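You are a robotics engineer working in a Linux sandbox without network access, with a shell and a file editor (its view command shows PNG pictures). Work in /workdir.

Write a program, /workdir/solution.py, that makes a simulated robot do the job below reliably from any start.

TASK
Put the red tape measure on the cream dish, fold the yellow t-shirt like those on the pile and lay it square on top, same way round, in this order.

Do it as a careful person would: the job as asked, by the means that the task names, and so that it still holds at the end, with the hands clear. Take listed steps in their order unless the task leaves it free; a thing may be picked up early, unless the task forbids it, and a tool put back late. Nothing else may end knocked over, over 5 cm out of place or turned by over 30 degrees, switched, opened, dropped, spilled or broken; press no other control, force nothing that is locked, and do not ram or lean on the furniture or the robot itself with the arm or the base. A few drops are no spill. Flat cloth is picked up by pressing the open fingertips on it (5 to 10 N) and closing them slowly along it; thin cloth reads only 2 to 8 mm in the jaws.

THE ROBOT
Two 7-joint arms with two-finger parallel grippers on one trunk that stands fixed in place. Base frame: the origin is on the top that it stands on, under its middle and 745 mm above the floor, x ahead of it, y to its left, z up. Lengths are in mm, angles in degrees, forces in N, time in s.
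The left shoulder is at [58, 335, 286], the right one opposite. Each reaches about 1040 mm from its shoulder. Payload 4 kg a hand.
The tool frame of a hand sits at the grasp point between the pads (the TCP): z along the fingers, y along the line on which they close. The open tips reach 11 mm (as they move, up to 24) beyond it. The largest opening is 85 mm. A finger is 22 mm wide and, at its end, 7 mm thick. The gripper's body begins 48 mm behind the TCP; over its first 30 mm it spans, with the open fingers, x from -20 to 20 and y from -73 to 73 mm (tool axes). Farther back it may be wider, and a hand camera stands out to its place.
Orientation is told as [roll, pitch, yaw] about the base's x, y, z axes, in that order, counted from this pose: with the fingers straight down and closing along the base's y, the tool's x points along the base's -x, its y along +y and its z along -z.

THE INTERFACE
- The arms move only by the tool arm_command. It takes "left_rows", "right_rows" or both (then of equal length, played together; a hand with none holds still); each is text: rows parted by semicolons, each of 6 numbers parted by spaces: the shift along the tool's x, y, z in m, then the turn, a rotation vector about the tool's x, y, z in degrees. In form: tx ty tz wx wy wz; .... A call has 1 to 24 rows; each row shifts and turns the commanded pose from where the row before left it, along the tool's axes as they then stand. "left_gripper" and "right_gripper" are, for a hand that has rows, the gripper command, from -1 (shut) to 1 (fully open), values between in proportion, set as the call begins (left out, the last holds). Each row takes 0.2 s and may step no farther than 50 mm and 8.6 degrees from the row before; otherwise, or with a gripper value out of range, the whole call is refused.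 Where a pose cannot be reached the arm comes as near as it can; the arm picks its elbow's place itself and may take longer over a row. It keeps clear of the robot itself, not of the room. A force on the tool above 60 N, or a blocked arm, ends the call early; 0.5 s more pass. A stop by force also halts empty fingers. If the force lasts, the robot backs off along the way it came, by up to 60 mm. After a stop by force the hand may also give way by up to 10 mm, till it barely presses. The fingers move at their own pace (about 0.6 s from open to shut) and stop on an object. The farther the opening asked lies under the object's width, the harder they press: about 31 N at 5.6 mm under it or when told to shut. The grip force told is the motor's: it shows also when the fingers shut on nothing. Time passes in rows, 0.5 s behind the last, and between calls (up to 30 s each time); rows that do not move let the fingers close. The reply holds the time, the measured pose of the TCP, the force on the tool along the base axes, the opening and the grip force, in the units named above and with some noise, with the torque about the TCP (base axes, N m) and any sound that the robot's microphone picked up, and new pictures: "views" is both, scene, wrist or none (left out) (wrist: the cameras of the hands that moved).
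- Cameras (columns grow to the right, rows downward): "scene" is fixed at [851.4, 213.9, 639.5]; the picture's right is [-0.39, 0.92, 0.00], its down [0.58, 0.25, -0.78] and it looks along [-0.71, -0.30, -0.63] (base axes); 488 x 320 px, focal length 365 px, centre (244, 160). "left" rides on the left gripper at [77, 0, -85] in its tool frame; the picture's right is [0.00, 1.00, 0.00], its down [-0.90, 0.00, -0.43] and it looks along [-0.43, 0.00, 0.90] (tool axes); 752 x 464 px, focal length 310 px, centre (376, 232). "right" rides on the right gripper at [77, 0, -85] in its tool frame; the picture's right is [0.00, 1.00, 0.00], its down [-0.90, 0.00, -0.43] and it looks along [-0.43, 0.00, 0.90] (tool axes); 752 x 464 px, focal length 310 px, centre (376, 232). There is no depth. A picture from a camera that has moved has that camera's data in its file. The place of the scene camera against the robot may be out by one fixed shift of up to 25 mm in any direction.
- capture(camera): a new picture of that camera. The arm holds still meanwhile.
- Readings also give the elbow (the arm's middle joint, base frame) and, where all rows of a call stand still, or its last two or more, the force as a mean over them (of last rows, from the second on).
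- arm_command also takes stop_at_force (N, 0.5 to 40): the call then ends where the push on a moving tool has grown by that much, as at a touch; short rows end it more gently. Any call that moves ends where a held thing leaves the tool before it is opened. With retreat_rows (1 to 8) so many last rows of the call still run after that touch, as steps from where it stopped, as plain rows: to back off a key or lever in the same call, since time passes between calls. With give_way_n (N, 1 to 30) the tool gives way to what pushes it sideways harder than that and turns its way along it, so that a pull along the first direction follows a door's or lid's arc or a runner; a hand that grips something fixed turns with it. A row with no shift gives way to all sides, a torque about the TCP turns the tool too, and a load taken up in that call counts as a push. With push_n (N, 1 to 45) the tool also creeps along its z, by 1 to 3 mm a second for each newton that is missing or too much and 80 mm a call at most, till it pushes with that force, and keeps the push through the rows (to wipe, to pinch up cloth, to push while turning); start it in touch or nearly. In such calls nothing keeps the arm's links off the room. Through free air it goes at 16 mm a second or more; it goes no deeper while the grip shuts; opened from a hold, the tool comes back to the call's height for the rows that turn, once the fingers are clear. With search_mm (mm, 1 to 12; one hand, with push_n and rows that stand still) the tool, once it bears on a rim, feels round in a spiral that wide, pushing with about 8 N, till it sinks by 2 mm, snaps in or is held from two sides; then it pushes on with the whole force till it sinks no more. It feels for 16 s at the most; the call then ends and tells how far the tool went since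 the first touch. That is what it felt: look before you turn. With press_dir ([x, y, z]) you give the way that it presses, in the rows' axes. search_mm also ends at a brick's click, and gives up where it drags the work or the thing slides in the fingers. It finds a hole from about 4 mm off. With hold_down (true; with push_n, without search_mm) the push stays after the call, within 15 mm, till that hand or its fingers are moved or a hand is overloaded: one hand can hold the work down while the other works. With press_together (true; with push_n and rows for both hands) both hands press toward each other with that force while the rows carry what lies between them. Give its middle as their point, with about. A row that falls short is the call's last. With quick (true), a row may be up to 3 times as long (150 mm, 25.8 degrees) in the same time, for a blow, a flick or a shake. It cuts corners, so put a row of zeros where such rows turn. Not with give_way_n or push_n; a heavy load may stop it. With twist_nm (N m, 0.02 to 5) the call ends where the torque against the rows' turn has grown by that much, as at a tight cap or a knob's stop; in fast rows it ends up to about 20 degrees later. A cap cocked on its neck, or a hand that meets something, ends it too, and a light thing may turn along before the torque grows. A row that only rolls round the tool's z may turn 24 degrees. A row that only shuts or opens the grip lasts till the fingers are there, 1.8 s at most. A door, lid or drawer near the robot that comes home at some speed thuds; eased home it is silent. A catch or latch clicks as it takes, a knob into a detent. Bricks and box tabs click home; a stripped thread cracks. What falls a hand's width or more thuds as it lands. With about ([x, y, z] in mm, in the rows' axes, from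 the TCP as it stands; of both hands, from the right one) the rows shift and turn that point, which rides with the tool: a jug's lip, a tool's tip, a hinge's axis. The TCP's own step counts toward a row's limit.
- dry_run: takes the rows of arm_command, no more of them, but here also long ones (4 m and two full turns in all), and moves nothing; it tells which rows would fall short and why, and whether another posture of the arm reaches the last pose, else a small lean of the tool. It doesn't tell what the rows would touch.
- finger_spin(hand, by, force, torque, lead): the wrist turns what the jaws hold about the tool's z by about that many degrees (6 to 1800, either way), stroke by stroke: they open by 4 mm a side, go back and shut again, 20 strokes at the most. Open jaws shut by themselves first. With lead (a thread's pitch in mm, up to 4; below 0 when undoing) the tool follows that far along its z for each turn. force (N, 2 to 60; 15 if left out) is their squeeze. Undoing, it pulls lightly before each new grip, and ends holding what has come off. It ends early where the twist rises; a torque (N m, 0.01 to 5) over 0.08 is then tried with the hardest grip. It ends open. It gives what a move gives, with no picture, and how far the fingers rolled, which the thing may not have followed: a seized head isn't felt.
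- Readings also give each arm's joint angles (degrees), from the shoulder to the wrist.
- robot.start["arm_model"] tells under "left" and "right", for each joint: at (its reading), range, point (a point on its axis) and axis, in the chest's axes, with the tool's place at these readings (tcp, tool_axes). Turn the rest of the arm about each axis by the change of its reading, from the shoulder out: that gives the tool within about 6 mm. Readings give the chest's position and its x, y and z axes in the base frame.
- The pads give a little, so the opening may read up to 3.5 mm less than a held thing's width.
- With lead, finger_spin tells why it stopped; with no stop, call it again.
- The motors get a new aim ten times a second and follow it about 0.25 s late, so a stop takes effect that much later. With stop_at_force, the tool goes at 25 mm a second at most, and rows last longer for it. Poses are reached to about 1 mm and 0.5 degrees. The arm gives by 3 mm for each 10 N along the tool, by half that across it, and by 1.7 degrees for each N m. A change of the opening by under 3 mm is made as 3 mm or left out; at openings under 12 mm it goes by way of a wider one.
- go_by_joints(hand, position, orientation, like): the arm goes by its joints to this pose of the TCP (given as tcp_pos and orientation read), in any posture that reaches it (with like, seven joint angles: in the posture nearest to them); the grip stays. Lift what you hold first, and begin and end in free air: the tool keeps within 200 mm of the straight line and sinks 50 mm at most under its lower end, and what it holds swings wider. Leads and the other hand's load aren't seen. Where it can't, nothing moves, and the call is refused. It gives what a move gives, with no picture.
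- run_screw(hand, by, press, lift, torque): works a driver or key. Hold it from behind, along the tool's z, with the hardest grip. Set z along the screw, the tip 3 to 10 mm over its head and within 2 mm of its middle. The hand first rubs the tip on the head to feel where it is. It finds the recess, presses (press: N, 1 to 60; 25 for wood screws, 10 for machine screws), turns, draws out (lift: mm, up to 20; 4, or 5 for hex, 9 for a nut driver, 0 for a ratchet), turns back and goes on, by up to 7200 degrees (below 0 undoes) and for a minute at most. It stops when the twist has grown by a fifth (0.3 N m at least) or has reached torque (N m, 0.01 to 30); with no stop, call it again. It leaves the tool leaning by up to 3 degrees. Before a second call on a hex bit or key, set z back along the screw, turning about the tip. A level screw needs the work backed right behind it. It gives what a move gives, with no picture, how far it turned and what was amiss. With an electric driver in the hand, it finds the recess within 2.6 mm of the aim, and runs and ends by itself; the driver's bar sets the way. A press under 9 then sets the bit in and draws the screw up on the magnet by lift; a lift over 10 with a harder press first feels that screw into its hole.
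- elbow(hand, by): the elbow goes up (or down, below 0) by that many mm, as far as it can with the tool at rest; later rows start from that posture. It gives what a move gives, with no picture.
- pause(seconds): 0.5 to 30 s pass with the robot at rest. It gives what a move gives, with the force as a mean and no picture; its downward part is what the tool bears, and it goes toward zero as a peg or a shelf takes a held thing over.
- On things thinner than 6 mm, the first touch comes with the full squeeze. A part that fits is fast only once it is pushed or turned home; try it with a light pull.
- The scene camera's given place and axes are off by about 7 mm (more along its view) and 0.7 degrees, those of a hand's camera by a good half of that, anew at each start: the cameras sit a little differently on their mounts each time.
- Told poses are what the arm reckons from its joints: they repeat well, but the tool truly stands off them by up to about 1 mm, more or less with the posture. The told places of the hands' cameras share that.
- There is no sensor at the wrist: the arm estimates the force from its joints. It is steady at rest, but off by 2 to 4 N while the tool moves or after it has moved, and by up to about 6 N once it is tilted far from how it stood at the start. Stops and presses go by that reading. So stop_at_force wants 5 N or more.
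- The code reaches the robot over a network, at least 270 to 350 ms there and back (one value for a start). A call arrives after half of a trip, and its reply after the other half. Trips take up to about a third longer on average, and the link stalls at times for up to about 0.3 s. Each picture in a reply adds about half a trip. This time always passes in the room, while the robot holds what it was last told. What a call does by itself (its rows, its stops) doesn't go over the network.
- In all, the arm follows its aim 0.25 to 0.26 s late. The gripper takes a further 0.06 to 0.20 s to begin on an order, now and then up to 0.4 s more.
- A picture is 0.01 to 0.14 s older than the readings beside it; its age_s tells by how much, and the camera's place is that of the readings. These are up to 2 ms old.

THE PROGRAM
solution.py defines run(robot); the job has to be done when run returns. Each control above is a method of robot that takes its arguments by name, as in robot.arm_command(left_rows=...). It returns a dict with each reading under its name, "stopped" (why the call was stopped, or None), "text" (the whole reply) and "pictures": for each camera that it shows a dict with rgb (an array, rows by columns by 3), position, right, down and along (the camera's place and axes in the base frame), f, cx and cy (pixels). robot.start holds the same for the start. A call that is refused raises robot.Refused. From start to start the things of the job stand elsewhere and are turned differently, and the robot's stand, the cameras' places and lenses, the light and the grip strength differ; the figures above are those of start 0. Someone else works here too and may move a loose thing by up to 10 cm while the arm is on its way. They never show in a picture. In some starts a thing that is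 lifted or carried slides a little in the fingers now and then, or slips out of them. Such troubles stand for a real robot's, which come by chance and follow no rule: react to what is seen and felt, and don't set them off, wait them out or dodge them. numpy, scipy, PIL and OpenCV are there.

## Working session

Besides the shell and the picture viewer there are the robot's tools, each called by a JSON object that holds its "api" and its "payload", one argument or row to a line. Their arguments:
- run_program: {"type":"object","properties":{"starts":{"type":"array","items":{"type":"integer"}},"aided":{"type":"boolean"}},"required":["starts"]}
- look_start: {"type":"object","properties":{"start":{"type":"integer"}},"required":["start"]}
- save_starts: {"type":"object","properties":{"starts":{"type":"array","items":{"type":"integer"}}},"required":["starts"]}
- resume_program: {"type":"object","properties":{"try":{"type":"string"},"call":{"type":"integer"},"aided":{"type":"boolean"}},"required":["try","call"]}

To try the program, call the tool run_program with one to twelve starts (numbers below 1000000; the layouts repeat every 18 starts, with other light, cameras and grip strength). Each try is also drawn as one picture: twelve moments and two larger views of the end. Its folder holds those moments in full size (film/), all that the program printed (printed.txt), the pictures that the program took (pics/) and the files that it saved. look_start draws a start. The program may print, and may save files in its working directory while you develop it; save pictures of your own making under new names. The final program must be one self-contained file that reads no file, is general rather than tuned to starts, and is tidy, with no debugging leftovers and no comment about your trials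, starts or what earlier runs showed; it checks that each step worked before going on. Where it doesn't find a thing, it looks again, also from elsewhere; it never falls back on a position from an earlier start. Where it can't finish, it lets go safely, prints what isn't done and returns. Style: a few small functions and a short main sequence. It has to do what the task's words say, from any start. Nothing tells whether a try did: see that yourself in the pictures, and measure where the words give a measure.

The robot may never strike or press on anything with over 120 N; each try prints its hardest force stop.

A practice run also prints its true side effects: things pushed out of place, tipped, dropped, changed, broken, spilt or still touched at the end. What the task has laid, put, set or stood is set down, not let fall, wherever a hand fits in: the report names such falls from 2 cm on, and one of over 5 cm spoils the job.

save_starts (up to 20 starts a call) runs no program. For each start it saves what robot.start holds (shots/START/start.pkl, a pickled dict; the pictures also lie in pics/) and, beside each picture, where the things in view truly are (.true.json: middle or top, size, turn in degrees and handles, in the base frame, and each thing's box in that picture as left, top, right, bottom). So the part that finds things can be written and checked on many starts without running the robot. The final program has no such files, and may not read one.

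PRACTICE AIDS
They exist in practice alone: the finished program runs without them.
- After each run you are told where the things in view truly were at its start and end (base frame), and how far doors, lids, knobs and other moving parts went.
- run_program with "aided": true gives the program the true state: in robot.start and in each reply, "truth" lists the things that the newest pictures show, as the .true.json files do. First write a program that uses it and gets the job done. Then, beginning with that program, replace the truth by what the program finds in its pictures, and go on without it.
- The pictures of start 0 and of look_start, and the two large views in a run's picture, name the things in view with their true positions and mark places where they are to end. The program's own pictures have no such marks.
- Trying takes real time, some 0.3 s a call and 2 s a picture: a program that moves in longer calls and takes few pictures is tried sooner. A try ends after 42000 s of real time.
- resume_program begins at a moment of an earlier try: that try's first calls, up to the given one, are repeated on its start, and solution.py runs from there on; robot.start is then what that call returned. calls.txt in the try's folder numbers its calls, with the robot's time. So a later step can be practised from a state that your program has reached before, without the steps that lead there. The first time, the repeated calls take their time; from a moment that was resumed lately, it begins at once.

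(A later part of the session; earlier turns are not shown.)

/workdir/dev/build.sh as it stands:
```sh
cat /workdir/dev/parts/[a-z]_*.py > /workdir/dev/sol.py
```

```bash
cd /workdir; cat dev/c.sh; cat dev/mk.sh; cat dev/hook.py
```

```text
# c.sh run from to : call lines
awk -v a=$2 -v b=$3 '/^  [0-9]+ /{n=$1} n>=a && n<=b' /workdir/runs/$1/log.txt | cut -c1-${4:-200}
# mk.sh 'args for hook.wrap' -> solution.py with dev wrapper
bash /workdir/dev/build.sh; cp /workdir/dev/sol.py /workdir/solution.py
printf '\n\nimport sys; sys.path.insert(0, "/workdir/dev"); import hook\n%s\nrun = hook.wrap(globals(), %s)\n' "$2" "$1" >> /workdir/solution.py
# dev wrapper: logs calls and steps to log.txt, pickles job state (s<call>.pkl) at step boundaries
import sys, time, pickle, traceback, functools, os
import numpy as np
I=lambda a:np.round(np.asarray(a,float)).astype(int).tolist()
class Stop(BaseException): pass
class Spy:
    def __init__(s,r,G,n=0): s.r=r; s.start=r.start; s.Refused=r.Refused; s.n=n; s.t0=time.time(); s.G=G; s.truth={}; s.note(r.start); s.time=0; s.npic=0
    def note(s,r):
        new={}
        for t in r.get('truth') or []:
            if t['name'] not in new or t['centre'][2]>new[t['name']]['centre'][2]: new[t['name']]=t
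        s.truth.update(new)
    def __getattr__(s,name):
        def call(**kw):
            try: r=getattr(s.r,name)(**kw)
            except s.Refused as e: print('REFUSED',name,e); s.n+=1; raise
            s.n+=1; s.note(r); s.time=r.get('time_s',s.time)
            if name=='capture':
                s.npic+=1; print(f"  {s.n} pic#{s.npic} {kw['camera']}"); return r
            hs=[h for h in ('left','right') if h+'_rows' in kw or kw.get('hand')==h]
            print(f"  {s.n} t={r['time_s']:.0f}",'' if name=='arm_command' else name,*(f"{h[0]}:{I(r[h+'_tcp_pos'])}{I(r[h+'_orientation'])} F{I(r[h+'_wrist_force'])}{' z%.1f'%r[h+'_tcp_pos'][2] if 'push_n' in kw else ''} w{r[h+'_gripper_width']} q{I(np.array(r[h+'_joint angles'])[[0,1,2,6]])}".replace(', ',',') for h in hs),*(k for k in kw if k in('push_n','stop_at_force')),('STOP '+r['stopped'][:170]) if r['stopped'] else '',*('NOTE '+t[:260] for t in r['text'].split('\n') if 'reach' in t or 'sound' in t or 'heard' in t))
            return r
        return call
def state(job):
    d={k:v for k,v in vars(job).items() if k not in('arms','views','table','shirt')}
    return dict(job=d,table=dict(vars(job.table)),shirt=tuple(job.shirt) if job.shirt else None,truth=getattr(job.arms.robot,'truth',{}))
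def restore(G,job,st):
    vars(job).update(st['job']); vars(job.table).update(st['table']); job.shirt=G['Shirt'](*st['shirt']) if st['shirt'] else None
def instrument(G,save=True):
    def trace(name,after=None):
        f=G[name]
        @functools.wraps(f)
        def g(*a,**k):
            job=a[0]; r=job.arms.robot
            if not after:
                print(f'== {name} call {r.n} t={r.time:.0f} real={time.time()-r.t0:.0f}')
                if save: pickle.dump(state(job),open(f's{r.n:03d}_{name}.pkl','wb'))
                if G.get('_stop') and G['_stop'](name,job): raise Stop()
            out=f(*a,**k)
            if after: after(job,out,a)
            return out
        G[name]=g
    def exam(job,out,a):
        r=job.arms.robot; t=r.truth.get('yellow t-shirt',{}); sh=job.shirt
        ag=G['fit'](job.table,sh.outline,G['SHAPES'][sh.stage],[sh.frame[2]])[1] if sh.stage in G['SHAPES'] else 0
        print('-> shirt',sh.stage,I(sh.frame),'agree %.2f hem %.1f area %.0f'%(ag,G['find_hem'](sh.outline)[1],G['area'](sh.outline)/1000),'open',t.get('lies_open'),'pic#%d'%r.npic,str(I(G['local'](sh.frame,np.array(t['own_corners'])))).replace(' ','') if 'own_corners' in t and sh.stage!='crumpled' else '')
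        if save: pickle.dump(dict(state(job),npic=r.npic),open(f'e{r.n:03d}.pkl','wb'))
    for n in G['_steps']:
        if n in G: trace(n)
    trace('examine',exam)
    trace('site',lambda job,out,a:print('-> site',a[1].__name__,I(out[0]),'%.1f'%out[1]))
    trace('feel_table',lambda job,out,a:print('-> table z %.1f'%job.table.z,I(G['heading'](job.table.normals)),I(job.table.distances),job.arms.robot.truth.get('cream dish',{}).get('foot_top_z')))
    def loc(job,out,a):
        t=job.arms.robot.truth.get({'d':'cream dish','p':'folded yellow t-shirt','t':'red tape measure'}[a[2][0]])
        print('-> found',a[2],I(out),'err',t and I(out[:2]-t['centre'][:2]))
    trace('locate',loc)
    trace('calibrate',lambda job,out,a:print('-> calib',np.round(job.table.camera_shifts[a[1]],1)))
    trace('lay_on_pile',lambda job,out,a:result(G,job))
    trace('dish_parking',lambda job,out,a:print('-> parking',I(job.dish),I(out)))
STEPS='survey move_tape slide_dish unfold lay_by_sleeves lay_flat make_room fold_side fold_in_half lay_on_pile tidy_pile'.split()
def wrap(G,stop=None,resume=None,limit=900):
    main=G['run']; G['_steps']=STEPS; G['_stop']=lambda n,job:(job.arms.robot.time>limit and not job.arms.holding) or (stop and stop(n,job))
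    def run(robot):
        out=sys.stdout; sys.stdout=open('log.txt','a',buffering=1); instrument(G)
        try:
            if resume:
                path,f=resume; job=G['Job'](Spy(robot,G,int(os.path.basename(path)[1:4]))); restore(G,job,pickle.load(open(path,'rb'))); job.arms.take(robot.start); f(job)
            else: main(Spy(robot,G))
        except Stop: print('STOPPED BY HOOK')
        except Exception: print('CRASH',traceback.format_exc())
        print('END'); sys.stdout=out
    return run
def variant():
    """pops the next line of dev/queue.txt"""
    import fcntl
    with open('/workdir/dev/queue.txt','r+') as f:
        fcntl.flock(f,fcntl.LOCK_EX); ls=f.read().split('\n'); f.seek(0); f.truncate(); f.write('\n'.join(ls[1:]))
    return eval(ls[0])
def snap(job,cam='scene'):
    r=job.arms.robot; r.capture(camera=cam); t=r.truth['yellow t-shirt']
    print('-> snap pic#%d z hem/sleeve/neck'%r.npic,[round(c[2]) for c in [*t['own_corners'],t['neck']]])
def result(G,job):
    if 'yellow t-shirt' not in job.arms.robot.truth: return
    t=job.arms.robot.truth['yellow t-shirt']; c=G['local'](job.pile,np.array(t['corners']))
    print('-> result box',str(I(c)).replace(' ',''),'neck',I(G['local'](job.pile,np.array(t['neck']))),'own',str(I(G['local'](job.pile,np.array(t['own_corners'])))).replace(' ',''),'top',round(t['top_z']-job.table.z),'pic#%d'%job.arms.robot.npic)
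```

```bash
cd /workdir && cat dev/parts/a_geometry.py dev/parts/d_arms.py
```

```text
"""Put the tape measure on the dish, then fold the t-shirt and lay it on the pile.

Lengths are in mm and angles in degrees. A garment's frame is (x, y, heading): its origin lies
midway between the collar's tips, its own y runs from there to the hem, along the heading.
"""
from collections import namedtuple
from contextlib import suppress
from itertools import product

import cv2
import numpy as np
from numpy.linalg import norm
from scipy.fft import dctn, idctn
from scipy.spatial import ConvexHull, cKDTree
from scipy.spatial.transform import Rotation

HANDS = ("left", "right")
LEFT, RIGHT = 0, 1
SIDE = (1, -1)
SHOULDERS = np.array([(60.0, 332.0, 290.0), (60.0, -332.0, 290.0)])
UPPER_ARM, FOREARM, TCP_TO_TIPS, WIDE_OPEN = 420.8, 314.4, 24.0, 85
FINGERS_DOWN = np.diag([-1.0, 1.0, -1.0])
FEET = [(0, 0, 45), (60, 332, 60), (60, -332, 60)]  # the trunk and the arms' bases: x, y, radius

HALF_WIDTH, FOLDED_LENGTH, PILE_HEIGHT = 90, 216, 55
DISH_RADIUS, DISH_HEIGHT, TAPE_RADIUS, TAPE_HEIGHT = 56, 23, 26, 20
HEM_HALF, LENGTH = 157, 425
CUFF = (243, 112)
NECK = [(0, 12), (50, 0), (62, 15)]
OPEN_SIDE = NECK + [(128, 45), CUFF, (197, 183), (HEM_HALF, 173), (HEM_HALF, LENGTH)]
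FOLDED_SIDE = NECK + [(HALF_WIDTH, 28), (HALF_WIDTH, LENGTH)]
PACKET_SIDE = NECK + [(HALF_WIDTH, 28), (HALF_WIDTH, FOLDED_LENGTH)]


class Setback(Exception):
    """A step did not work; the program looks again and goes on from what it finds."""


# ---------------------------------------------------------------- plane geometry

def vec(angle):
    return np.stack([np.cos(np.radians(angle)), np.sin(np.radians(angle))], -1)


def heading(v):
    return np.degrees(np.arctan2(v[..., 1], v[..., 0]))


def unit(v):
    return v / (norm(v, axis=-1, keepdims=True) + 1e-9)


def wrap(angle, period=360):
    return (angle + period / 2) % period - period / 2


def place(frame, points):
    """Points of a frame, in base coordinates."""
    points, turn = np.asarray(points, float), frame[..., 2]
    return frame[..., :2] + points[..., :1] * vec(turn - 90) + points[..., 1:] * vec(turn)


def local(frame, points):
    """Base coordinates, in a frame."""
    offset, turn = points[..., :2] - frame[..., :2], frame[..., 2]
    return np.stack([(offset * vec(turn - 90)).sum(-1), (offset * vec(turn)).sum(-1)], -1)


def shifted(frame, point, turn=0):
    return np.array([*place(frame, point), frame[2] + turn])


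def resample(polygon, step):
    ring = np.vstack([polygon, polygon[:1]])
    run_length = np.r_[0, np.cumsum(norm(np.diff(ring, axis=0), axis=1))]
    at = np.arange(0, run_length[-1], step)
    return np.stack([np.interp(at, run_length, ring[:, i]) for i in range(2)], 1)


def garment(plus_side, minus_side):
    return np.vstack([plus_side, np.array(minus_side[:0:-1]) * [-1.0, 1.0]])


def area(polygon):
    return cv2.contourArea(polygon.astype(np.float32))


def centroid(polygon):
    moments = cv2.moments(polygon.astype(np.float32))
    return np.array([moments["m10"], moments["m01"]]) / moments["m00"]


def depth_in(polygon, point):
    return cv2.pointPolygonTest(polygon.astype(np.float32), (float(point[0]), float(point[1])), True)


def corner(outline, direction):
    """The outline's farthest point that way, as a frame that points out of it."""
    tip = outline[np.argmax(outline @ vec(direction))]
    return np.array([*tip, heading(tip - outline[norm(outline - tip, axis=1) < 50].mean(0))])


def edge_near(outline, grip):
    """The grip, moved along its heading on to the outline."""
    across, out = local(grip, outline).T
    merit = np.where(np.hypot(2 * across, out) < 40, out - 3 * np.abs(across), -np.inf)
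    if np.isinf(merit).all():
        raise Setback("the cloth's edge is not where it was")
    return shifted(grip, (0, out[merit.argmax()]))


def lack(shortfall):
    return np.maximum(shortfall, 0) ** 2 / 100


def minimise(cost, start, step, halvings):
    """Pattern search; cost takes many candidates at once."""
    moves = np.array(list(product(*((0, -size, size) if size else (0,) for size in step))), float)
    while halvings:
        costs = cost(start + moves)
        start = start + moves[costs.argmin()]
        if costs.argmin() == 0:
            moves, halvings = moves / 2, halvings - 1
    return start, costs[0]


def fit(table, outline, shape, headings):
    """The frame that lays the shape best on the outline, and the share of both that then agrees."""
    seen, model = table.inside(resample(outline, 5)), resample(shape, 2)
    tree, fits = cKDTree(model), []
    for start in headings:
        frame = np.array([0.0, 0.0, start])
        frame[:2] = centroid(outline) - place(frame, centroid(shape))
        for scale in np.geomspace(60, 10, 50):
            gap, nearest = tree.query(local(frame, seen))
            weight = 1 / (1 + (gap / scale) ** 2) ** 2
            weight /= weight.sum()
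            middle, pairs = weight @ seen, model[nearest]
            spread = (pairs - weight @ pairs).T @ ((seen - middle) * weight[:, None])
            frame[2] = 90 + np.degrees(np.arctan2(spread[0, 1] - spread[1, 0], np.trace(spread)))
            frame[:2] += middle - place(frame, weight @ pairs)
        back_gap = cKDTree(seen).query(table.inside(place(frame, model)))[0]
        fits.append((frame, min(np.mean(gap < 19), np.mean(back_gap < 19)) - gap.mean() / 1000))
    return max(fits, key=lambda found: found[1])


# ---------------------------------------------------------------- the arms

# The robot's shape as balls (x, y, z, radius): a hand in its own axes from the fingertips, and what is fixed.
HAND_BALLS = np.array([(0, 0, -15, 15), (0, 38, -85, 28), (0, -38, -85, 28), (70, 0, -120, 34),
                       (0, 0, -140, 48), (0, 0, -200, 52), (0, 0, -265, 54), (0, 0, -334, 60)], float)
FIXED_BALLS = np.array([(0, 0, z, 48 if z < 100 else 43) for z in range(20, 900, 40)] +
                       [(60, y, z, 58 if z < 200 else 80) for y in (332, -332) for z in range(40, 300, 62)], float)
ARM_RADII = np.r_[HAND_BALLS[:, 3], np.full(10, 60)]
WRIST, ELBOW = 7, 12
STILL = "0 0 0 0 0 0"


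def pose(spot, height, yaw, lean=(0, 0)):
    """Where the fingertips are, the yaw, and the way (in degrees) that the fingers point off the vertical."""
    return np.array([spot[0], spot[1], height, yaw, *lean], float)


def parked(hand):
    return pose((320, 420 * SIDE[hand]), 320, 180)


def easy_yaw(hand, spot, yaw, period=360):
    """The yaw, give or take whole periods, that is nearest to the middle of the wrist's range."""
    middle = heading(spot[:2] - SHOULDERS[hand, :2]) + 180
    return middle + wrap(yaw - middle, period)


def tool_axes(poses):
    lean = Rotation.from_rotvec(poses[:, 4:] @ [[0, -1, 0], [1, 0, 0]], degrees=True)
    return (lean * Rotation.from_euler("z", poses[:, 3:4], degrees=True)).as_matrix() @ FINGERS_DOWN


def overlap(balls, radii, others, other_radii):
    gaps = norm(balls[..., None, :] - others[..., None, :, :], axis=-1) - radii[:, None] - other_radii
    return lack(-gaps.min((-1, -2)))


def arm_shape(hand, poses):
    """The arm's balls, elbow up, and by how much each pose overtaxes its joints or meets what is fixed."""
    axes = tool_axes(poses)
    balls = poses[:, None, :3] + HAND_BALLS[:, :3] @ axes.transpose(0, 2, 1)
    wrist = balls[:, -1] - SHOULDERS[hand]
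    span, out = norm(wrist, axis=1), unit(wrist)
    along = np.minimum((UPPER_ARM ** 2 - FOREARM ** 2 + span ** 2) / (2 * span), UPPER_ARM)[:, None]
    elbow = along * out + np.sqrt(UPPER_ARM ** 2 - along ** 2) * unit([0, 0, 1] - out * out[:, 2:])
    forearm = np.einsum("ni,nij->nj", unit(wrist - elbow), axes)
    bend = np.degrees(np.arccos(forearm[:, 2]))
    twist = poses[:, 3] - heading(wrist) - 180
    twist = twist + wrap(heading(forearm) - twist)
    shares = np.arange(1, 6)[:, None] / 5
    links = np.hstack([wrist[:, None] + shares * (elbow - wrist)[:, None], (1 - shares) * elbow[:, None]])
    balls = np.hstack([balls, SHOULDERS[hand] + links])
    joints = lack(span - 712) + lack(262 - span) + lack(160 - norm(wrist[:, :2], axis=1)) + lack(-wrist[:, 0])
    joints += 16 * lack(bend - 110) + 4 * lack(18 - bend) + lack(np.abs(twist) - 140) / 4
    low = lack(HAND_BALLS[1:, 3] + 10 - balls[:, 1:len(HAND_BALLS), 2]).max(1)
    return balls, joints + low + overlap(balls[:, :ELBOW], ARM_RADII[:ELBOW], FIXED_BALLS[:, :3], FIXED_BALLS[:, 3])


def strain(pairs):
    (left, left_strain), (right, right_strain) = arm_shape(LEFT, pairs[:, LEFT]), arm_shape(RIGHT, pairs[:, RIGHT])
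    return left_strain + right_strain + overlap(left, ARM_RADII, right, ARM_RADII)


def settle(pair, hands, first_leans):
    """The two poses with the given hands leant as little as lets the arms take them, and the cost of that."""
    def leant(leans):
        return np.dstack([np.broadcast_to(pair[:, :4], (len(leans), 2, 4)), leans.reshape(-1, 2, 2)])

    def cost(leans):
        change = leans.reshape(-1, 2, 2) - pair[:, 4:]
        one_finger_up = (change * vec(pair[:, 3] + 90)).sum(-1) ** 2 * 20 * np.exp(-pair[:, 2] / 25)
        return ((change ** 2).sum(-1) + one_finger_up).sum(-1) / 100 + 50 * strain(leant(leans))

    if strain(pair[None])[0] < 0.01:
        return pair, 0.0
    free = np.repeat([hand in hands for hand in (LEFT, RIGHT)], 2)
    leans, least = minimise(cost, np.where(free, first_leans.ravel(), pair[:, 4:].ravel()), 8 * free, 4)
    return leant(leans[None])[0], least


def between(start, end, share, hands):
    """Part of the way from one pair of poses to another; if both hands move, the line between them turns evenly."""
    pair = start + share * (end - start)
    if len(hands) == 2:
        lines = np.array([start[LEFT, :2] - start[RIGHT, :2], end[LEFT, :2] - end[RIGHT, :2]])
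        weights = np.array([1 - share, share])
        half = weights @ norm(lines, axis=1) / 2 * vec(90 + weights @ wrap(heading(lines) - 90))
        pair[:, :2] = pair[:, :2].mean(0) + [half, -half]
    return pair


def detour(start, end, hands):
    """Paths from one pair of poses to another that bow out in front of the trunk and the shoulders."""
    pairs = np.array([between(start, end, share, hands) for share in (0, 0.12, 0.35, 0.65, 0.88, 1)])
    limits = [stop[:, 0] + 4 * np.abs(pairs[..., 1] - stop[:, 1]) for stop in (start, end)]
    pairs[..., 0] = np.maximum(pairs[..., 0], np.min(limits, 0).clip(max=250))
    return {hand: pairs[:, hand] for hand in hands}


def keyframes(paths, others):
    """Each hand's poses, paired with the other hand's."""
    count = len(next(iter(paths.values())))
    return np.stack([paths[hand] if hand in paths else [others[hand]] * count for hand in (LEFT, RIGHT)], 1)


def route(start, paths, step):
    """Pairs of poses along the paths, no farther apart than a row may step."""
    coarse = [start]
    for key in keyframes(paths, start):
        last = coarse[-1]
        key = settle(key, paths, last[:, 4:])[0]
        count = int(max(norm((key - last)[:, :3], axis=1).max() / step, np.abs(key - last)[:, 3].max() / 16)) + 1
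        for share in np.arange(1, count) / count:
            pair = between(last, key, share, paths)
            coarse.append(settle(pair, paths, pair[:, 4:])[0])
        coarse.append(key)
    if strain(np.array(coarse))[2:].max(initial=0) > 6:
        raise Setback("the arms have no way there")
    fine = [start]
    for last, pair in zip(coarse, coarse[1:]):
        change = pair - last
        turn = Rotation.from_matrix(tool_axes(last).transpose(0, 2, 1) @ tool_axes(pair)).magnitude()
        count = int(max(norm(change[:, :3], axis=1).max() / 46, np.degrees(turn).max() / 8.3)) + 1
        fine += [last + change * share for share in np.arange(1, count + 1) / count]
    return np.array(fine)


def rows(poses):
    axes = tool_axes(poses)
    shifts = np.einsum("ni,nij->nj", np.diff(poses[:, :3] - TCP_TO_TIPS * axes[:, :, 2], axis=0), axes[:-1])
    turns = Rotation.from_matrix(axes[:-1].transpose(0, 2, 1) @ axes[1:]).as_rotvec(degrees=True)
    return [" ".join(f"{value:.6f}" for value in row) for row in np.hstack([shifts / 1000, turns])]


class Arms:
    """Both arms. A path is a list of poses, and paths are given as {hand: path}."""

    def __init__(self, robot, table):
        self.robot, self.table, self.reading = robot, table, robot.start
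        self.holding = set()
        self.poses = np.array([pose(self.read(hand, "tcp_pos"), 0, 0) for hand in (LEFT, RIGHT)])
        for hand in (LEFT, RIGHT):
            azimuth = heading(self.poses[hand, :2] - SHOULDERS[hand, :2])
            self.poses[hand, 3] = azimuth + 180 - SIDE[hand] * self.read(hand, "joint angles")[6]
        self.take(robot.start)

    def read(self, hand, name):
        return np.array(self.reading[f"{HANDS[hand]}_{name}"], float)

    def take(self, reading):
        self.reading = reading
        for hand in (LEFT, RIGHT):
            turn = Rotation.from_euler("xyz", self.read(hand, "orientation"), degrees=True)
            fingers = turn.apply([0, 0, -1])
            lean = unit(fingers[:2]) * np.degrees(np.arctan2(norm(fingers[:2]), -fingers[2]))
            yaw = heading((Rotation.from_rotvec([-lean[1], lean[0], 0], degrees=True) * turn).apply([1, 0, 0]))
            tips = self.read(hand, "tcp_pos") + TCP_TO_TIPS * fingers
            self.poses[hand] = pose(tips, tips[2] - self.table.z, self.poses[hand, 3] + wrap(yaw - self.poses[hand, 3]), lean)

    def send(self, hand_rows, opening=None, **options):
        for first in range(0, len(next(iter(hand_rows.values()))), 24):
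            call = {f"{HANDS[hand]}_rows": ";".join(own[first:first + 24]) for hand, own in hand_rows.items()}
            if opening is not None and first == 0:
                call.update({f"{HANDS[hand]}_gripper": 2 * opening / WIDE_OPEN - 1 for hand in hand_rows})
            self.take(self.robot.arm_command(**call, **options))
            if any(self.read(hand, "gripper_width") < 0.7 for hand in self.holding):
                raise Setback("a hand has lost its hold")
            if self.reading["stopped"]:
                if "stop_at_force" in options and "as much as" in self.reading["stopped"]:
                    return
                raise Setback(self.reading["stopped"])
            if "out of reach" in self.reading["text"]:
                raise Setback("an arm fell short")

    def move(self, paths, opening=None, step=45, rest=0, **options):
        pairs = route(self.poses, paths, step)
        self.send({hand: rows(pairs[:, hand]) + [STILL] * rest for hand in paths}, opening, **options)

    def stay(self, hands, count, opening=None, **options):
        self.send({hand: [STILL] * count for hand in hands}, opening, **options)

    def raised(self, hand, height):
        return pose(self.poses[hand], height, self.poses[hand, 3])

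    def unwind(self, hand):
        """Brings the elbow back up, and the shoulder's joints back where they have wound up against each other."""
        angles = self.read(hand, "joint angles")
        balls = arm_shape(hand, self.poses[[hand]])[0][0]
        if abs(angles[2]) > 50 or norm(self.read(hand, "elbow") - balls[ELBOW]) > 50:
            azimuth = heading(balls[WRIST] - SHOULDERS[hand])
            tilt = np.degrees((balls[ELBOW] - SHOULDERS[hand])[:2] @ vec(azimuth) / UPPER_ARM)
            like = np.array([-SIDE[hand] * azimuth, tilt, 0, angles[3], 0, angles[5], angles[6]])
            here = {"position": self.read(hand, "tcp_pos").tolist(), "orientation": self.read(hand, "orientation").tolist()}
            with suppress(self.robot.Refused):
                self.take(self.robot.go_by_joints(hand=HANDS[hand], like=like.tolist(), **here))

    def easiest(self, options):
        """Of several sets of paths, the one that needs the least leaning and travel."""
        def cost(paths):
            keys = keyframes(paths, [self.poses[hand] if hand in self.holding else parked(hand) for hand in (LEFT, RIGHT)])
            keys = keys[np.unique(np.linspace(0, len(keys) - 1, 5).round().astype(int))]
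            travel = sum(norm((keys[0, hand] - self.poses[hand])[:4] * [1, 1, 1, 3]) for hand in paths)
            twist = np.abs(keys[..., 3] - heading(keys[..., :2] - SHOULDERS[:, :2]) - 180)[:, list(paths)].max(0)
            return sum(settle(key, paths, key[:, 4:])[1] for key in keys) + travel / 2000 + sum(twist / 300 + lack(twist - 100))
        return min(options, key=cost)

    def approach(self, poses, opening=WIDE_OPEN):
        """Brings empty hands to poses in free air, and an idle hand out of their way."""
        empty = [hand for hand in (LEFT, RIGHT) if hand not in self.holding]
        start, end = self.poses.copy(), self.poses.copy()
        for hand in empty:
            start[hand], end[hand] = self.raised(hand, max(start[hand, 2], 130)), poses.get(hand, parked(hand))
        self.move(detour(start, end, empty), opening)
        for hand in empty:
            self.unwind(hand)

    def view(self, hand):
        return View(self.robot.capture(camera=HANDS[hand])["pictures"][HANDS[hand]], hand, self.table)

    def look(self, spot, height=330):
        """A view of the spot from straight above, or from as near to that as the robot's own body allows."""
        spot = np.array(spot[:2], float)
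        while clearance(spot, FEET) < 95 or spot[0] < 90:
            spot[0] += 10
        options = [{hand: [pose(spot, height, easy_yaw(hand, spot, yaw))]}
                   for hand in (LEFT, RIGHT) if hand not in self.holding for yaw in range(0, 360, 45)]
        (hand, path), = self.easiest(options).items()
        self.approach({hand: path[0]})
        return self.view(hand)
```

```bash
cd /workdir && cat dev/parts/g_shirt.py; for s in 18 21 20; do echo "== $s"; grep -n "== lay_on_pile" runs/036_start$s/log.txt; done
```

```text
# ---------------------------------------------------------------- the shirt's stages and the room that they need

SHAPES = {"flat": garment(OPEN_SIDE, OPEN_SIDE), "plus open": garment(OPEN_SIDE, FOLDED_SIDE),
          "minus open": garment(FOLDED_SIDE, OPEN_SIDE), "strip": garment(FOLDED_SIDE, FOLDED_SIDE),
          "packet": garment(PACKET_SIDE, PACKET_SIDE) * (1, 1.1)}
AFTER_FOLD = {"flat": {1: "minus open", -1: "plus open"}, "plus open": {1: "strip"}, "minus open": {-1: "strip"}}
HEM = [(x, LENGTH) for x in range(-150, 151, 15)] + list(product((-HEM_HALF, HEM_HALF), range(LENGTH - 120, LENGTH, 15)))
CUFF_LINE = 165  # where the hands end, along the shirt, when they lay it down by its sleeves
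TAIL_LENGTH = 370
BITE, DRAG_BITE, FOLD_LINE, SEAM_GRIP, HAND_GAP = 24, 19, 83, 365, 154
HEM_LANDING, PACKET_GRIP, PACKET_TOP, END_LEAN = 50, 76, 68, 20
PULLS = (0, 30, 55, 80)
DRAG_PRICE, PUSH_PRICE = 4, 5

Shirt = namedtuple("Shirt", "stage frame outline")


def both(x, *ys):
    return [[(x, y), (-x, y)] for y in ys]


def find_hem(outline):
    """The shirt's frame as its two squarest corners give it, and how far its lower part is from that."""
    tree, found = cKDTree(outline), []
    for direction in range(0, 360, 10):
        plus, minus = corner(outline, direction - 45), corner(outline, direction + 45)
        frame = shifted(np.array([*(plus + minus)[:2] / 2, heading(plus - minus) + 90]), (0, -LENGTH))
        found.append((frame, tree.query(place(frame, HEM))[0].mean()))
    return min(found, key=lambda hem: hem[1])


def recognise(table, outline, printed, stages, direction):
    """The shirt, at one of the stages that are expected of it or else at an earlier one."""
    hem, misfit = find_hem(outline)
    fits = [(*fit(table, outline, SHAPES[stage], [direction]), stage) for stage in stages]
    fits.append((*fit(table, outline, SHAPES["flat"], [hem[2]]), "face up" if printed else "flat"))
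    frame, agreement, stage = max(fits, key=lambda found: found[1])
    if agreement > 0.72:
        return Shirt(stage, frame, outline)
    across = local(hem, outline)[:, 0]
    sleeves_out = min(across.max(), -across.min()) > HEM_HALF + 10 and np.ptp(across) > 380
    return Shirt("hem out" if misfit < 12 and sleeves_out and area(outline) > 80000 else "crumpled", hem, outline)


def examine(job, frame, spots=((0, 110), (0, 350)), stages=()):
    """Looks at these spots of the frame, and at others until the whole shirt has been seen."""
    chart, spots, elsewhere = Chart(job.table), list(place(frame, spots)), job.table.lookouts()
    middle = np.mean(spots, 0)
    for looks in range(12):
        chart.add(job.arms.look(spots.pop(0)), 12 if "packet" in stages else 5)
        outline, unseen, printed = chart.garment_near(middle)
        if not spots:
            spots = [elsewhere.pop()] if outline is None and elsewhere else list(unseen[len(unseen) // 2:][:1])
        if not spots:
            break
    if outline is None:
        raise Setback("the t-shirt was not found")
    job.shirt = recognise(job.table, outline, printed, stages, frame[2])


def tail_need(job, frames):
    holds = [[(0, 0), (0, TAIL_LENGTH)]]
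    return (job.table.crowding(frames, np.vstack(both(70, 120, TAIL_LENGTH + 50))) + handling(frames, holds, [1 - job.plus_hand])
            + remoteness(1 - job.plus_hand, place(frames, (0, TAIL_LENGTH + 80))))


def hem_out_need(job, frames):
    zone = np.vstack(both(225, CUFF_LINE - 10) + both(HEM_HALF + 15, LENGTH + 30))
    holds = both(215, CUFF_LINE - 20, LENGTH + 100) + both(HEM_HALF, LENGTH)
    return job.table.crowding(frames, zone) + job.table.crowding(frames, zone + (0, 90), True) + handling(frames, holds)


def side_need(job, frames, stage, side):
    zone = np.array([(-70, 45), (128, 60), (262, 105), (178, SEAM_GRIP), (155, LENGTH), (-70, LENGTH)]) * (side, 1)
    holds = np.array([[(220, CUFF[1]), (134, SEAM_GRIP)], [(-70, CUFF[1]), (10, SEAM_GRIP)]]) * (side, 1)
    later = fold_need(job, frames, AFTER_FOLD[stage][side])
    after_drag = DRAG_PRICE + np.sqrt(later) / (4 if stage == "flat" else 1.2)
    return job.table.crowding(frames, zone) + handling(frames, holds) + np.minimum(later, after_drag)


def half_fold_need(job, frames, pull):
    """The hem may pull the strip a little way, so that the shoulders come to lie on the table."""
    pulled = np.vstack(both(HALF_WIDTH, pull - 8, pull + LENGTH))
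    holds = both(HAND_GAP / 2, pull + 20, LENGTH)
    return job.table.crowding(frames, pulled) + handling(frames, holds, [job.plus_hand]) + pull / 50


def fold_need(job, frames, stage):
    """How much room the folds that are still to come lack, with the shirt in each of the frames."""
    if stage in AFTER_FOLD:
        return np.min([side_need(job, frames, stage, side) for side in AFTER_FOLD[stage]], 0)
    return np.min([half_fold_need(job, frames, pull) for pull in PULLS], 0)


def flat_need(job, frames):
    swept = np.vstack(both(100, -70) + both(CUFF[0], 20, CUFF[1]) + both(HEM_HALF, LENGTH + 20))
    holds = both(HEM_HALF - 15, 0, LENGTH)
    return job.table.crowding(frames, swept, True) / 3 + handling(frames, holds, [job.plus_hand]) + fold_need(job, frames, "flat")


def site(job, need):
    return job.table.best_site(lambda frames: need(job, frames))


def push_need(table, starts, goals, shirt):
    """How hard it is to push the dish straight from the starts to the goals, past the shirt."""
    middle, radius = cv2.minEnclosingCircle(shirt.outline.astype(np.float32))
    others = [(*middle, radius - 10), *(disc for name, discs in table.things.items() if name != "dish" for disc in discs)]
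    way, track = unit(goals - starts), np.linspace(starts, goals, 12)
    fingers = np.array([starts - PUSH_FROM * way, goals - DISH_RADIUS * way])
    gaps = np.vstack([np.minimum(clearance(track, others), table.margin(track)) - DISH_RADIUS, clearance(fingers, others) - 30])
    return lack(12 - gaps).sum(0) + np.minimum(remoteness(LEFT, fingers).sum(0), remoteness(RIGHT, fingers).sum(0)) / 2


def dish_parking(job):
    """Where the dish has to wait so that the shirt can be spread out; its own place if that will do."""
    def sites(*dishes):
        job.table.things["dish"] = [(*dish, DISH_RADIUS) for dish in dishes]
        return [site(job, need) for need in (tail_need, hem_out_need, flat_need)]

    spots = job.table.spots(15)
    pushing = push_need(job.table, job.dish, spots, job.shirt) + push_need(job.table, spots, job.dish, job.shirt)
    nearness = sum(lack(420 - norm(spots - place(frame, (0, LENGTH / 2)), axis=1)) / 20 for frame, _ in sites()[1:])
    best = np.argmin(pushing + nearness + norm(spots - job.dish, axis=1) / 200)
    parked_cost, home_cost = (sum(cost for _, cost in sites(dish)) for dish in (spots[best], job.dish))
    return spots[best] if parked_cost + pushing[best] + PUSH_PRICE < home_cost else job.dish


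== 18
244:== lay_on_pile call 190 t=440 real=2138
== 21
212:== lay_on_pile call 165 t=409 real=1998
235:== lay_on_pile call 184 t=451 real=2335
== 20
230:== lay_on_pile call 182 t=424 real=2338
255:== lay_on_pile call 203 t=464 real=2579
278:== lay_on_pile call 222 t=502 real=2854
```

```bash
cd /workdir && for sa in "18 190" "19 214" "20 182" "21 165" "28 187" "31 182" "33 167" "35 165"; do set -- $sa; echo "=== $1"; grep '!!' runs/036_start$1/log.txt; awk -v a=$2 '/^  [0-9]+ /{n=$1} n>=a' runs/036_start$1/log.txt | grep -E "push_n|STOP|Setback|result" | sed -E 's/ q\[[^]]*\]//g; s/:\[[^]]*\]\[[^]]*\]//g' | cut -c1-150; done
```

```text
=== 18
!! [50, 76, 70, 35]
  198 t=457  l F[1,2,3] z13.1 w72.1 r F[1,1,6] z13.7 w72.8 push_n 
  199 t=459  l F[5,-1,10] z18.0 w49.7 r F[1,-3,17] z18.8 w50.4 push_n 
  200 t=460  l F[6,-4,11] z20.6 w25.9 r F[2,-2,12] z21.6 w23.4 push_n 
  201 t=462  l F[1,0,10] z20.7 w4.5 r F[0,1,10] z22.7 w8.4 push_n 
-> result box [[-88,213],[-84,33],[88,32],[89,226]] neck [3, 26] own [[29,45],[-31,53],[55,113],[-42,102]] top 102 pic#59
=== 19
!! [40, 68, 64, 20]
  222 t=490  l F[1,-1,3] z17.1 w64.1 r F[0,-2,9] z14.7 w64.7 push_n 
  223 t=492  l F[2,-2,6] z18.8 w44.8 r F[4,-4,11] z18.4 w45.1 push_n 
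  224 t=493  l F[2,-5,9] z20.5 w26.3 r F[4,-3,10] z20.5 w26.0 push_n 
  225 t=495  l F[-2,-4,11] z21.2 w5.9 r F[0,0,9] z20.8 w6.7 push_n 
-> result box [[-80,21],[98,27],[97,192],[-57,207]] neck [-30, 18] own [[37,26],[-57,15],[55,105],[-46,70]] top 99 pic#61
=== 20
!! [50, 76, 70, 35]
  190 t=441  l F[0,-1,2] z12.5 w72.3 r F[0,-2,6] z10.1 w73.5 push_n 
  191 t=442  l F[2,-4,4] z16.2 w47.1 r F[16,-20,10] z13.4 w57.6 push_n 
  192 t=444  l F[2,-6,9] z18.4 w24.9 r F[26,-29,0] z14.6 w57.3 push_n 
  193 t=446  l F[1,-3,9] z17.5 w6.9 r F[27,-28,-4] z15.1 w71.7 push_n 
  194 t=447  l F[-2,-1,0] w6.3 r F[1,0,0] w75.6 STOP stopped in row 3 (right hand): the force on the tool passed its limit at 64 N (the readings are f
Setback: stopped in row 3 (right hand): the force on the tool passed its limit at 64 N (the readings are from after the stop); the commanded pose is n
  210 t=480  l F[0,-2,3] z10.8 w72.0 r F[1,-1,4] z11.5 w72.9 push_n 
  211 t=481  l F[2,-4,8] z15.5 w50.4 r F[3,-5,15] z16.1 w50.4 push_n 
  212 t=483  l F[4,-6,11] z18.4 w27.6 r F[0,0,12] z18.7 w24.0 push_n 
  213 t=484  l F[0,-1,8] z17.7 w0.0 r F[2,1,9] z19.3 w6.9 push_n 
Setback: the fingers shut on nothing
  229 t=519  l F[0,-1,2] z12.4 w72.0 r F[-1,-1,5] z10.8 w73.5 push_n 
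  230 t=520  l F[1,-3,6] z15.7 w50.1 r F[1,-3,13] z16.1 w49.5 push_n 
  231 t=522  l F[4,-4,8] z18.2 w26.7 r F[2,-2,11] z18.6 w25.2 push_n 
  232 t=524  l F[0,-2,8] z16.0 w0.0 r F[2,0,10] z19.6 w7.2 push_n 
Setback: the fingers shut on nothing
  245 t=555  r F[-1,-1,9] z18.8 w52.8 push_n 
  246 t=556  r F[-2,-1,11] z20.2 w39.6 push_n 
  247 t=558  r F[-1,1,10] z21.6 w26.4 push_n 
  248 t=559  r F[0,1,9] z22.4 w7.5 push_n 
Setback: no cloth under the hand
STOPPED BY HOOK
=== 21
!! [50, 76, 68, 20]
  172 t=426  l F[1,1,5] z16.4 w72.5 r F[1,-1,2] z18.8 w72.0 push_n 
  173 t=428  l F[3,-4,7] z21.8 w47.5 r F[-4,-1,10] z22.3 w49.2 push_n 
  174 t=429  l F[3,-3,11] z24.3 w24.8 r F[-1,-1,10] z24.7 w25.6 push_n 
  175 t=432  l F[-1,-2,9] z23.9 w6.8 r F[1,-1,11] z26.5 w3.6 push_n 
Setback: the fingers missed the lower layers
  192 t=468  l F[0,1,2] z17.7 w72.5 r F[1,0,6] z16.9 w72.8 push_n 
  193 t=470  l F[0,-1,11] z22.5 w47.2 r F[1,-1,16] z22.4 w48.0 push_n 
  194 t=472  l F[0,-1,10] z24.8 w25.2 r F[0,-2,11] z24.6 w24.4 push_n 
  195 t=474  l F[0,-3,10] z25.1 w4.3 r F[-1,-1,12] z26.6 w7.6 push_n 
-> result box [[-65,213],[-83,15],[78,7],[103,195]] neck [-10, 7] own [[24,32],[-12,37],[61,93],[-9,100]] top 91 pic#57
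=== 28
!! [50, 76, 68, 20]
  197 t=468  l F[2,-1,4] z18.5 w72.3 r F[2,-1,5] z20.2 w73.0 push_n 
  198 t=469  l F[5,9,19] z23.6 w48.6 r F[5,4,10] z25.4 w49.3 push_n 
  199 t=471  l F[2,2,12] z26.8 w24.3 r F[6,4,13] z27.7 w25.6 push_n 
  200 t=473  l F[0,-2,6] z27.0 w7.0 r F[3,3,9] z26.5 w3.2 push_n 
Setback: the fingers missed the lower layers
  221 t=521  l F[0,0,6] z19.3 w72.3 r F[2,1,6] z20.1 w73.0 push_n 
  222 t=523  l F[5,8,17] z24.1 w49.3 r F[3,4,10] z25.2 w49.3 push_n 
  223 t=524  l F[3,4,11] z27.1 w25.0 r F[5,3,13] z27.7 w25.6 push_n 
  224 t=526  l F[0,-1,5] z26.8 w6.4 r F[2,2,7] z26.2 w1.6 push_n 
Setback: the fingers missed the lower layers
  243 t=571  l F[0,-2,5] z20.3 w73.0 r F[3,-1,6] z19.9 w73.0 push_n 
  244 t=572  l F[1,0,18] z24.6 w49.6 r F[5,3,11] z24.8 w49.6 push_n 
  245 t=574  l F[0,-3,14] z27.3 w25.3 r F[4,1,13] z26.7 w26.2 push_n 
  246 t=576  l F[0,0,12] z28.2 w6.4 r F[4,1,8] z26.4 w1.6 push_n 
Setback: the fingers missed the lower layers
STOPPED BY HOOK
=== 31
!! [40, 68, 64, 20]
  189 t=452  l F[0,-1,3] z13.8 w64.0 r F[-2,-2,8] z12.6 w65.5 push_n 
  190 t=453  l F[4,-4,6] z17.3 w45.6 r F[7,-8,12] z17.0 w46.8 push_n 
  191 t=454  l F[6,-3,10] z19.2 w26.1 r F[22,-20,5] z18.7 w32.4 push_n 
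  192 t=456  l F[1,0,10] z18.8 w5.1 r F[36,-24,-2] z18.8 w19.9 push_n 
-> result box [[-87,34],[143,22],[236,154],[103,239]] neck [1, 45] own [[203,102],[168,68],[-25,92],[-46,118]] top 98 pic#56
=== 33
!! [58, 84, 68, 20]
  176 t=436  l F[-1,-1,0] z7.0 w80.4 r F[-1,2,5] z12.7 w80.0 push_n 
  177 t=437  l F[2,-4,8] z13.5 w54.0 r F[2,0,5] z14.5 w53.2 push_n 
  178 t=439  l F[4,-4,12] z17.1 w26.0 r F[4,-1,10] z17.6 w25.2 push_n 
  179 t=441  l F[0,-2,11] z16.5 w4.8 r F[0,0,11] z18.7 w7.2 push_n 
-> result box [[-66,192],[-67,20],[59,5],[102,216]] neck [10, 13] own [[55,58],[117,187],[0,128],[65,97]] top 113 pic#53
=== 35
!! [50, 76, 70, 35]
  174 t=439  l F[1,1,6] z21.8 w72.8 r F[1,0,4] z19.4 w72.1 push_n 
  175 t=441  l F[1,-1,13] z23.1 w50.0 r F[-6,1,12] z24.0 w50.3 push_n 
  176 t=442  l F[-2,1,17] z26.5 w20.4 r F[-6,4,11] z26.6 w26.0 push_n 
  177 t=444  l F[-4,4,12] z26.6 w7.7 r F[-2,2,7] z25.5 w7.1 push_n 
-> result box [[-86,27],[84,11],[105,173],[-56,195]] neck [-15, 24] own [[29,12],[26,37],[50,71],[-27,72]] top 126 pic#53
```

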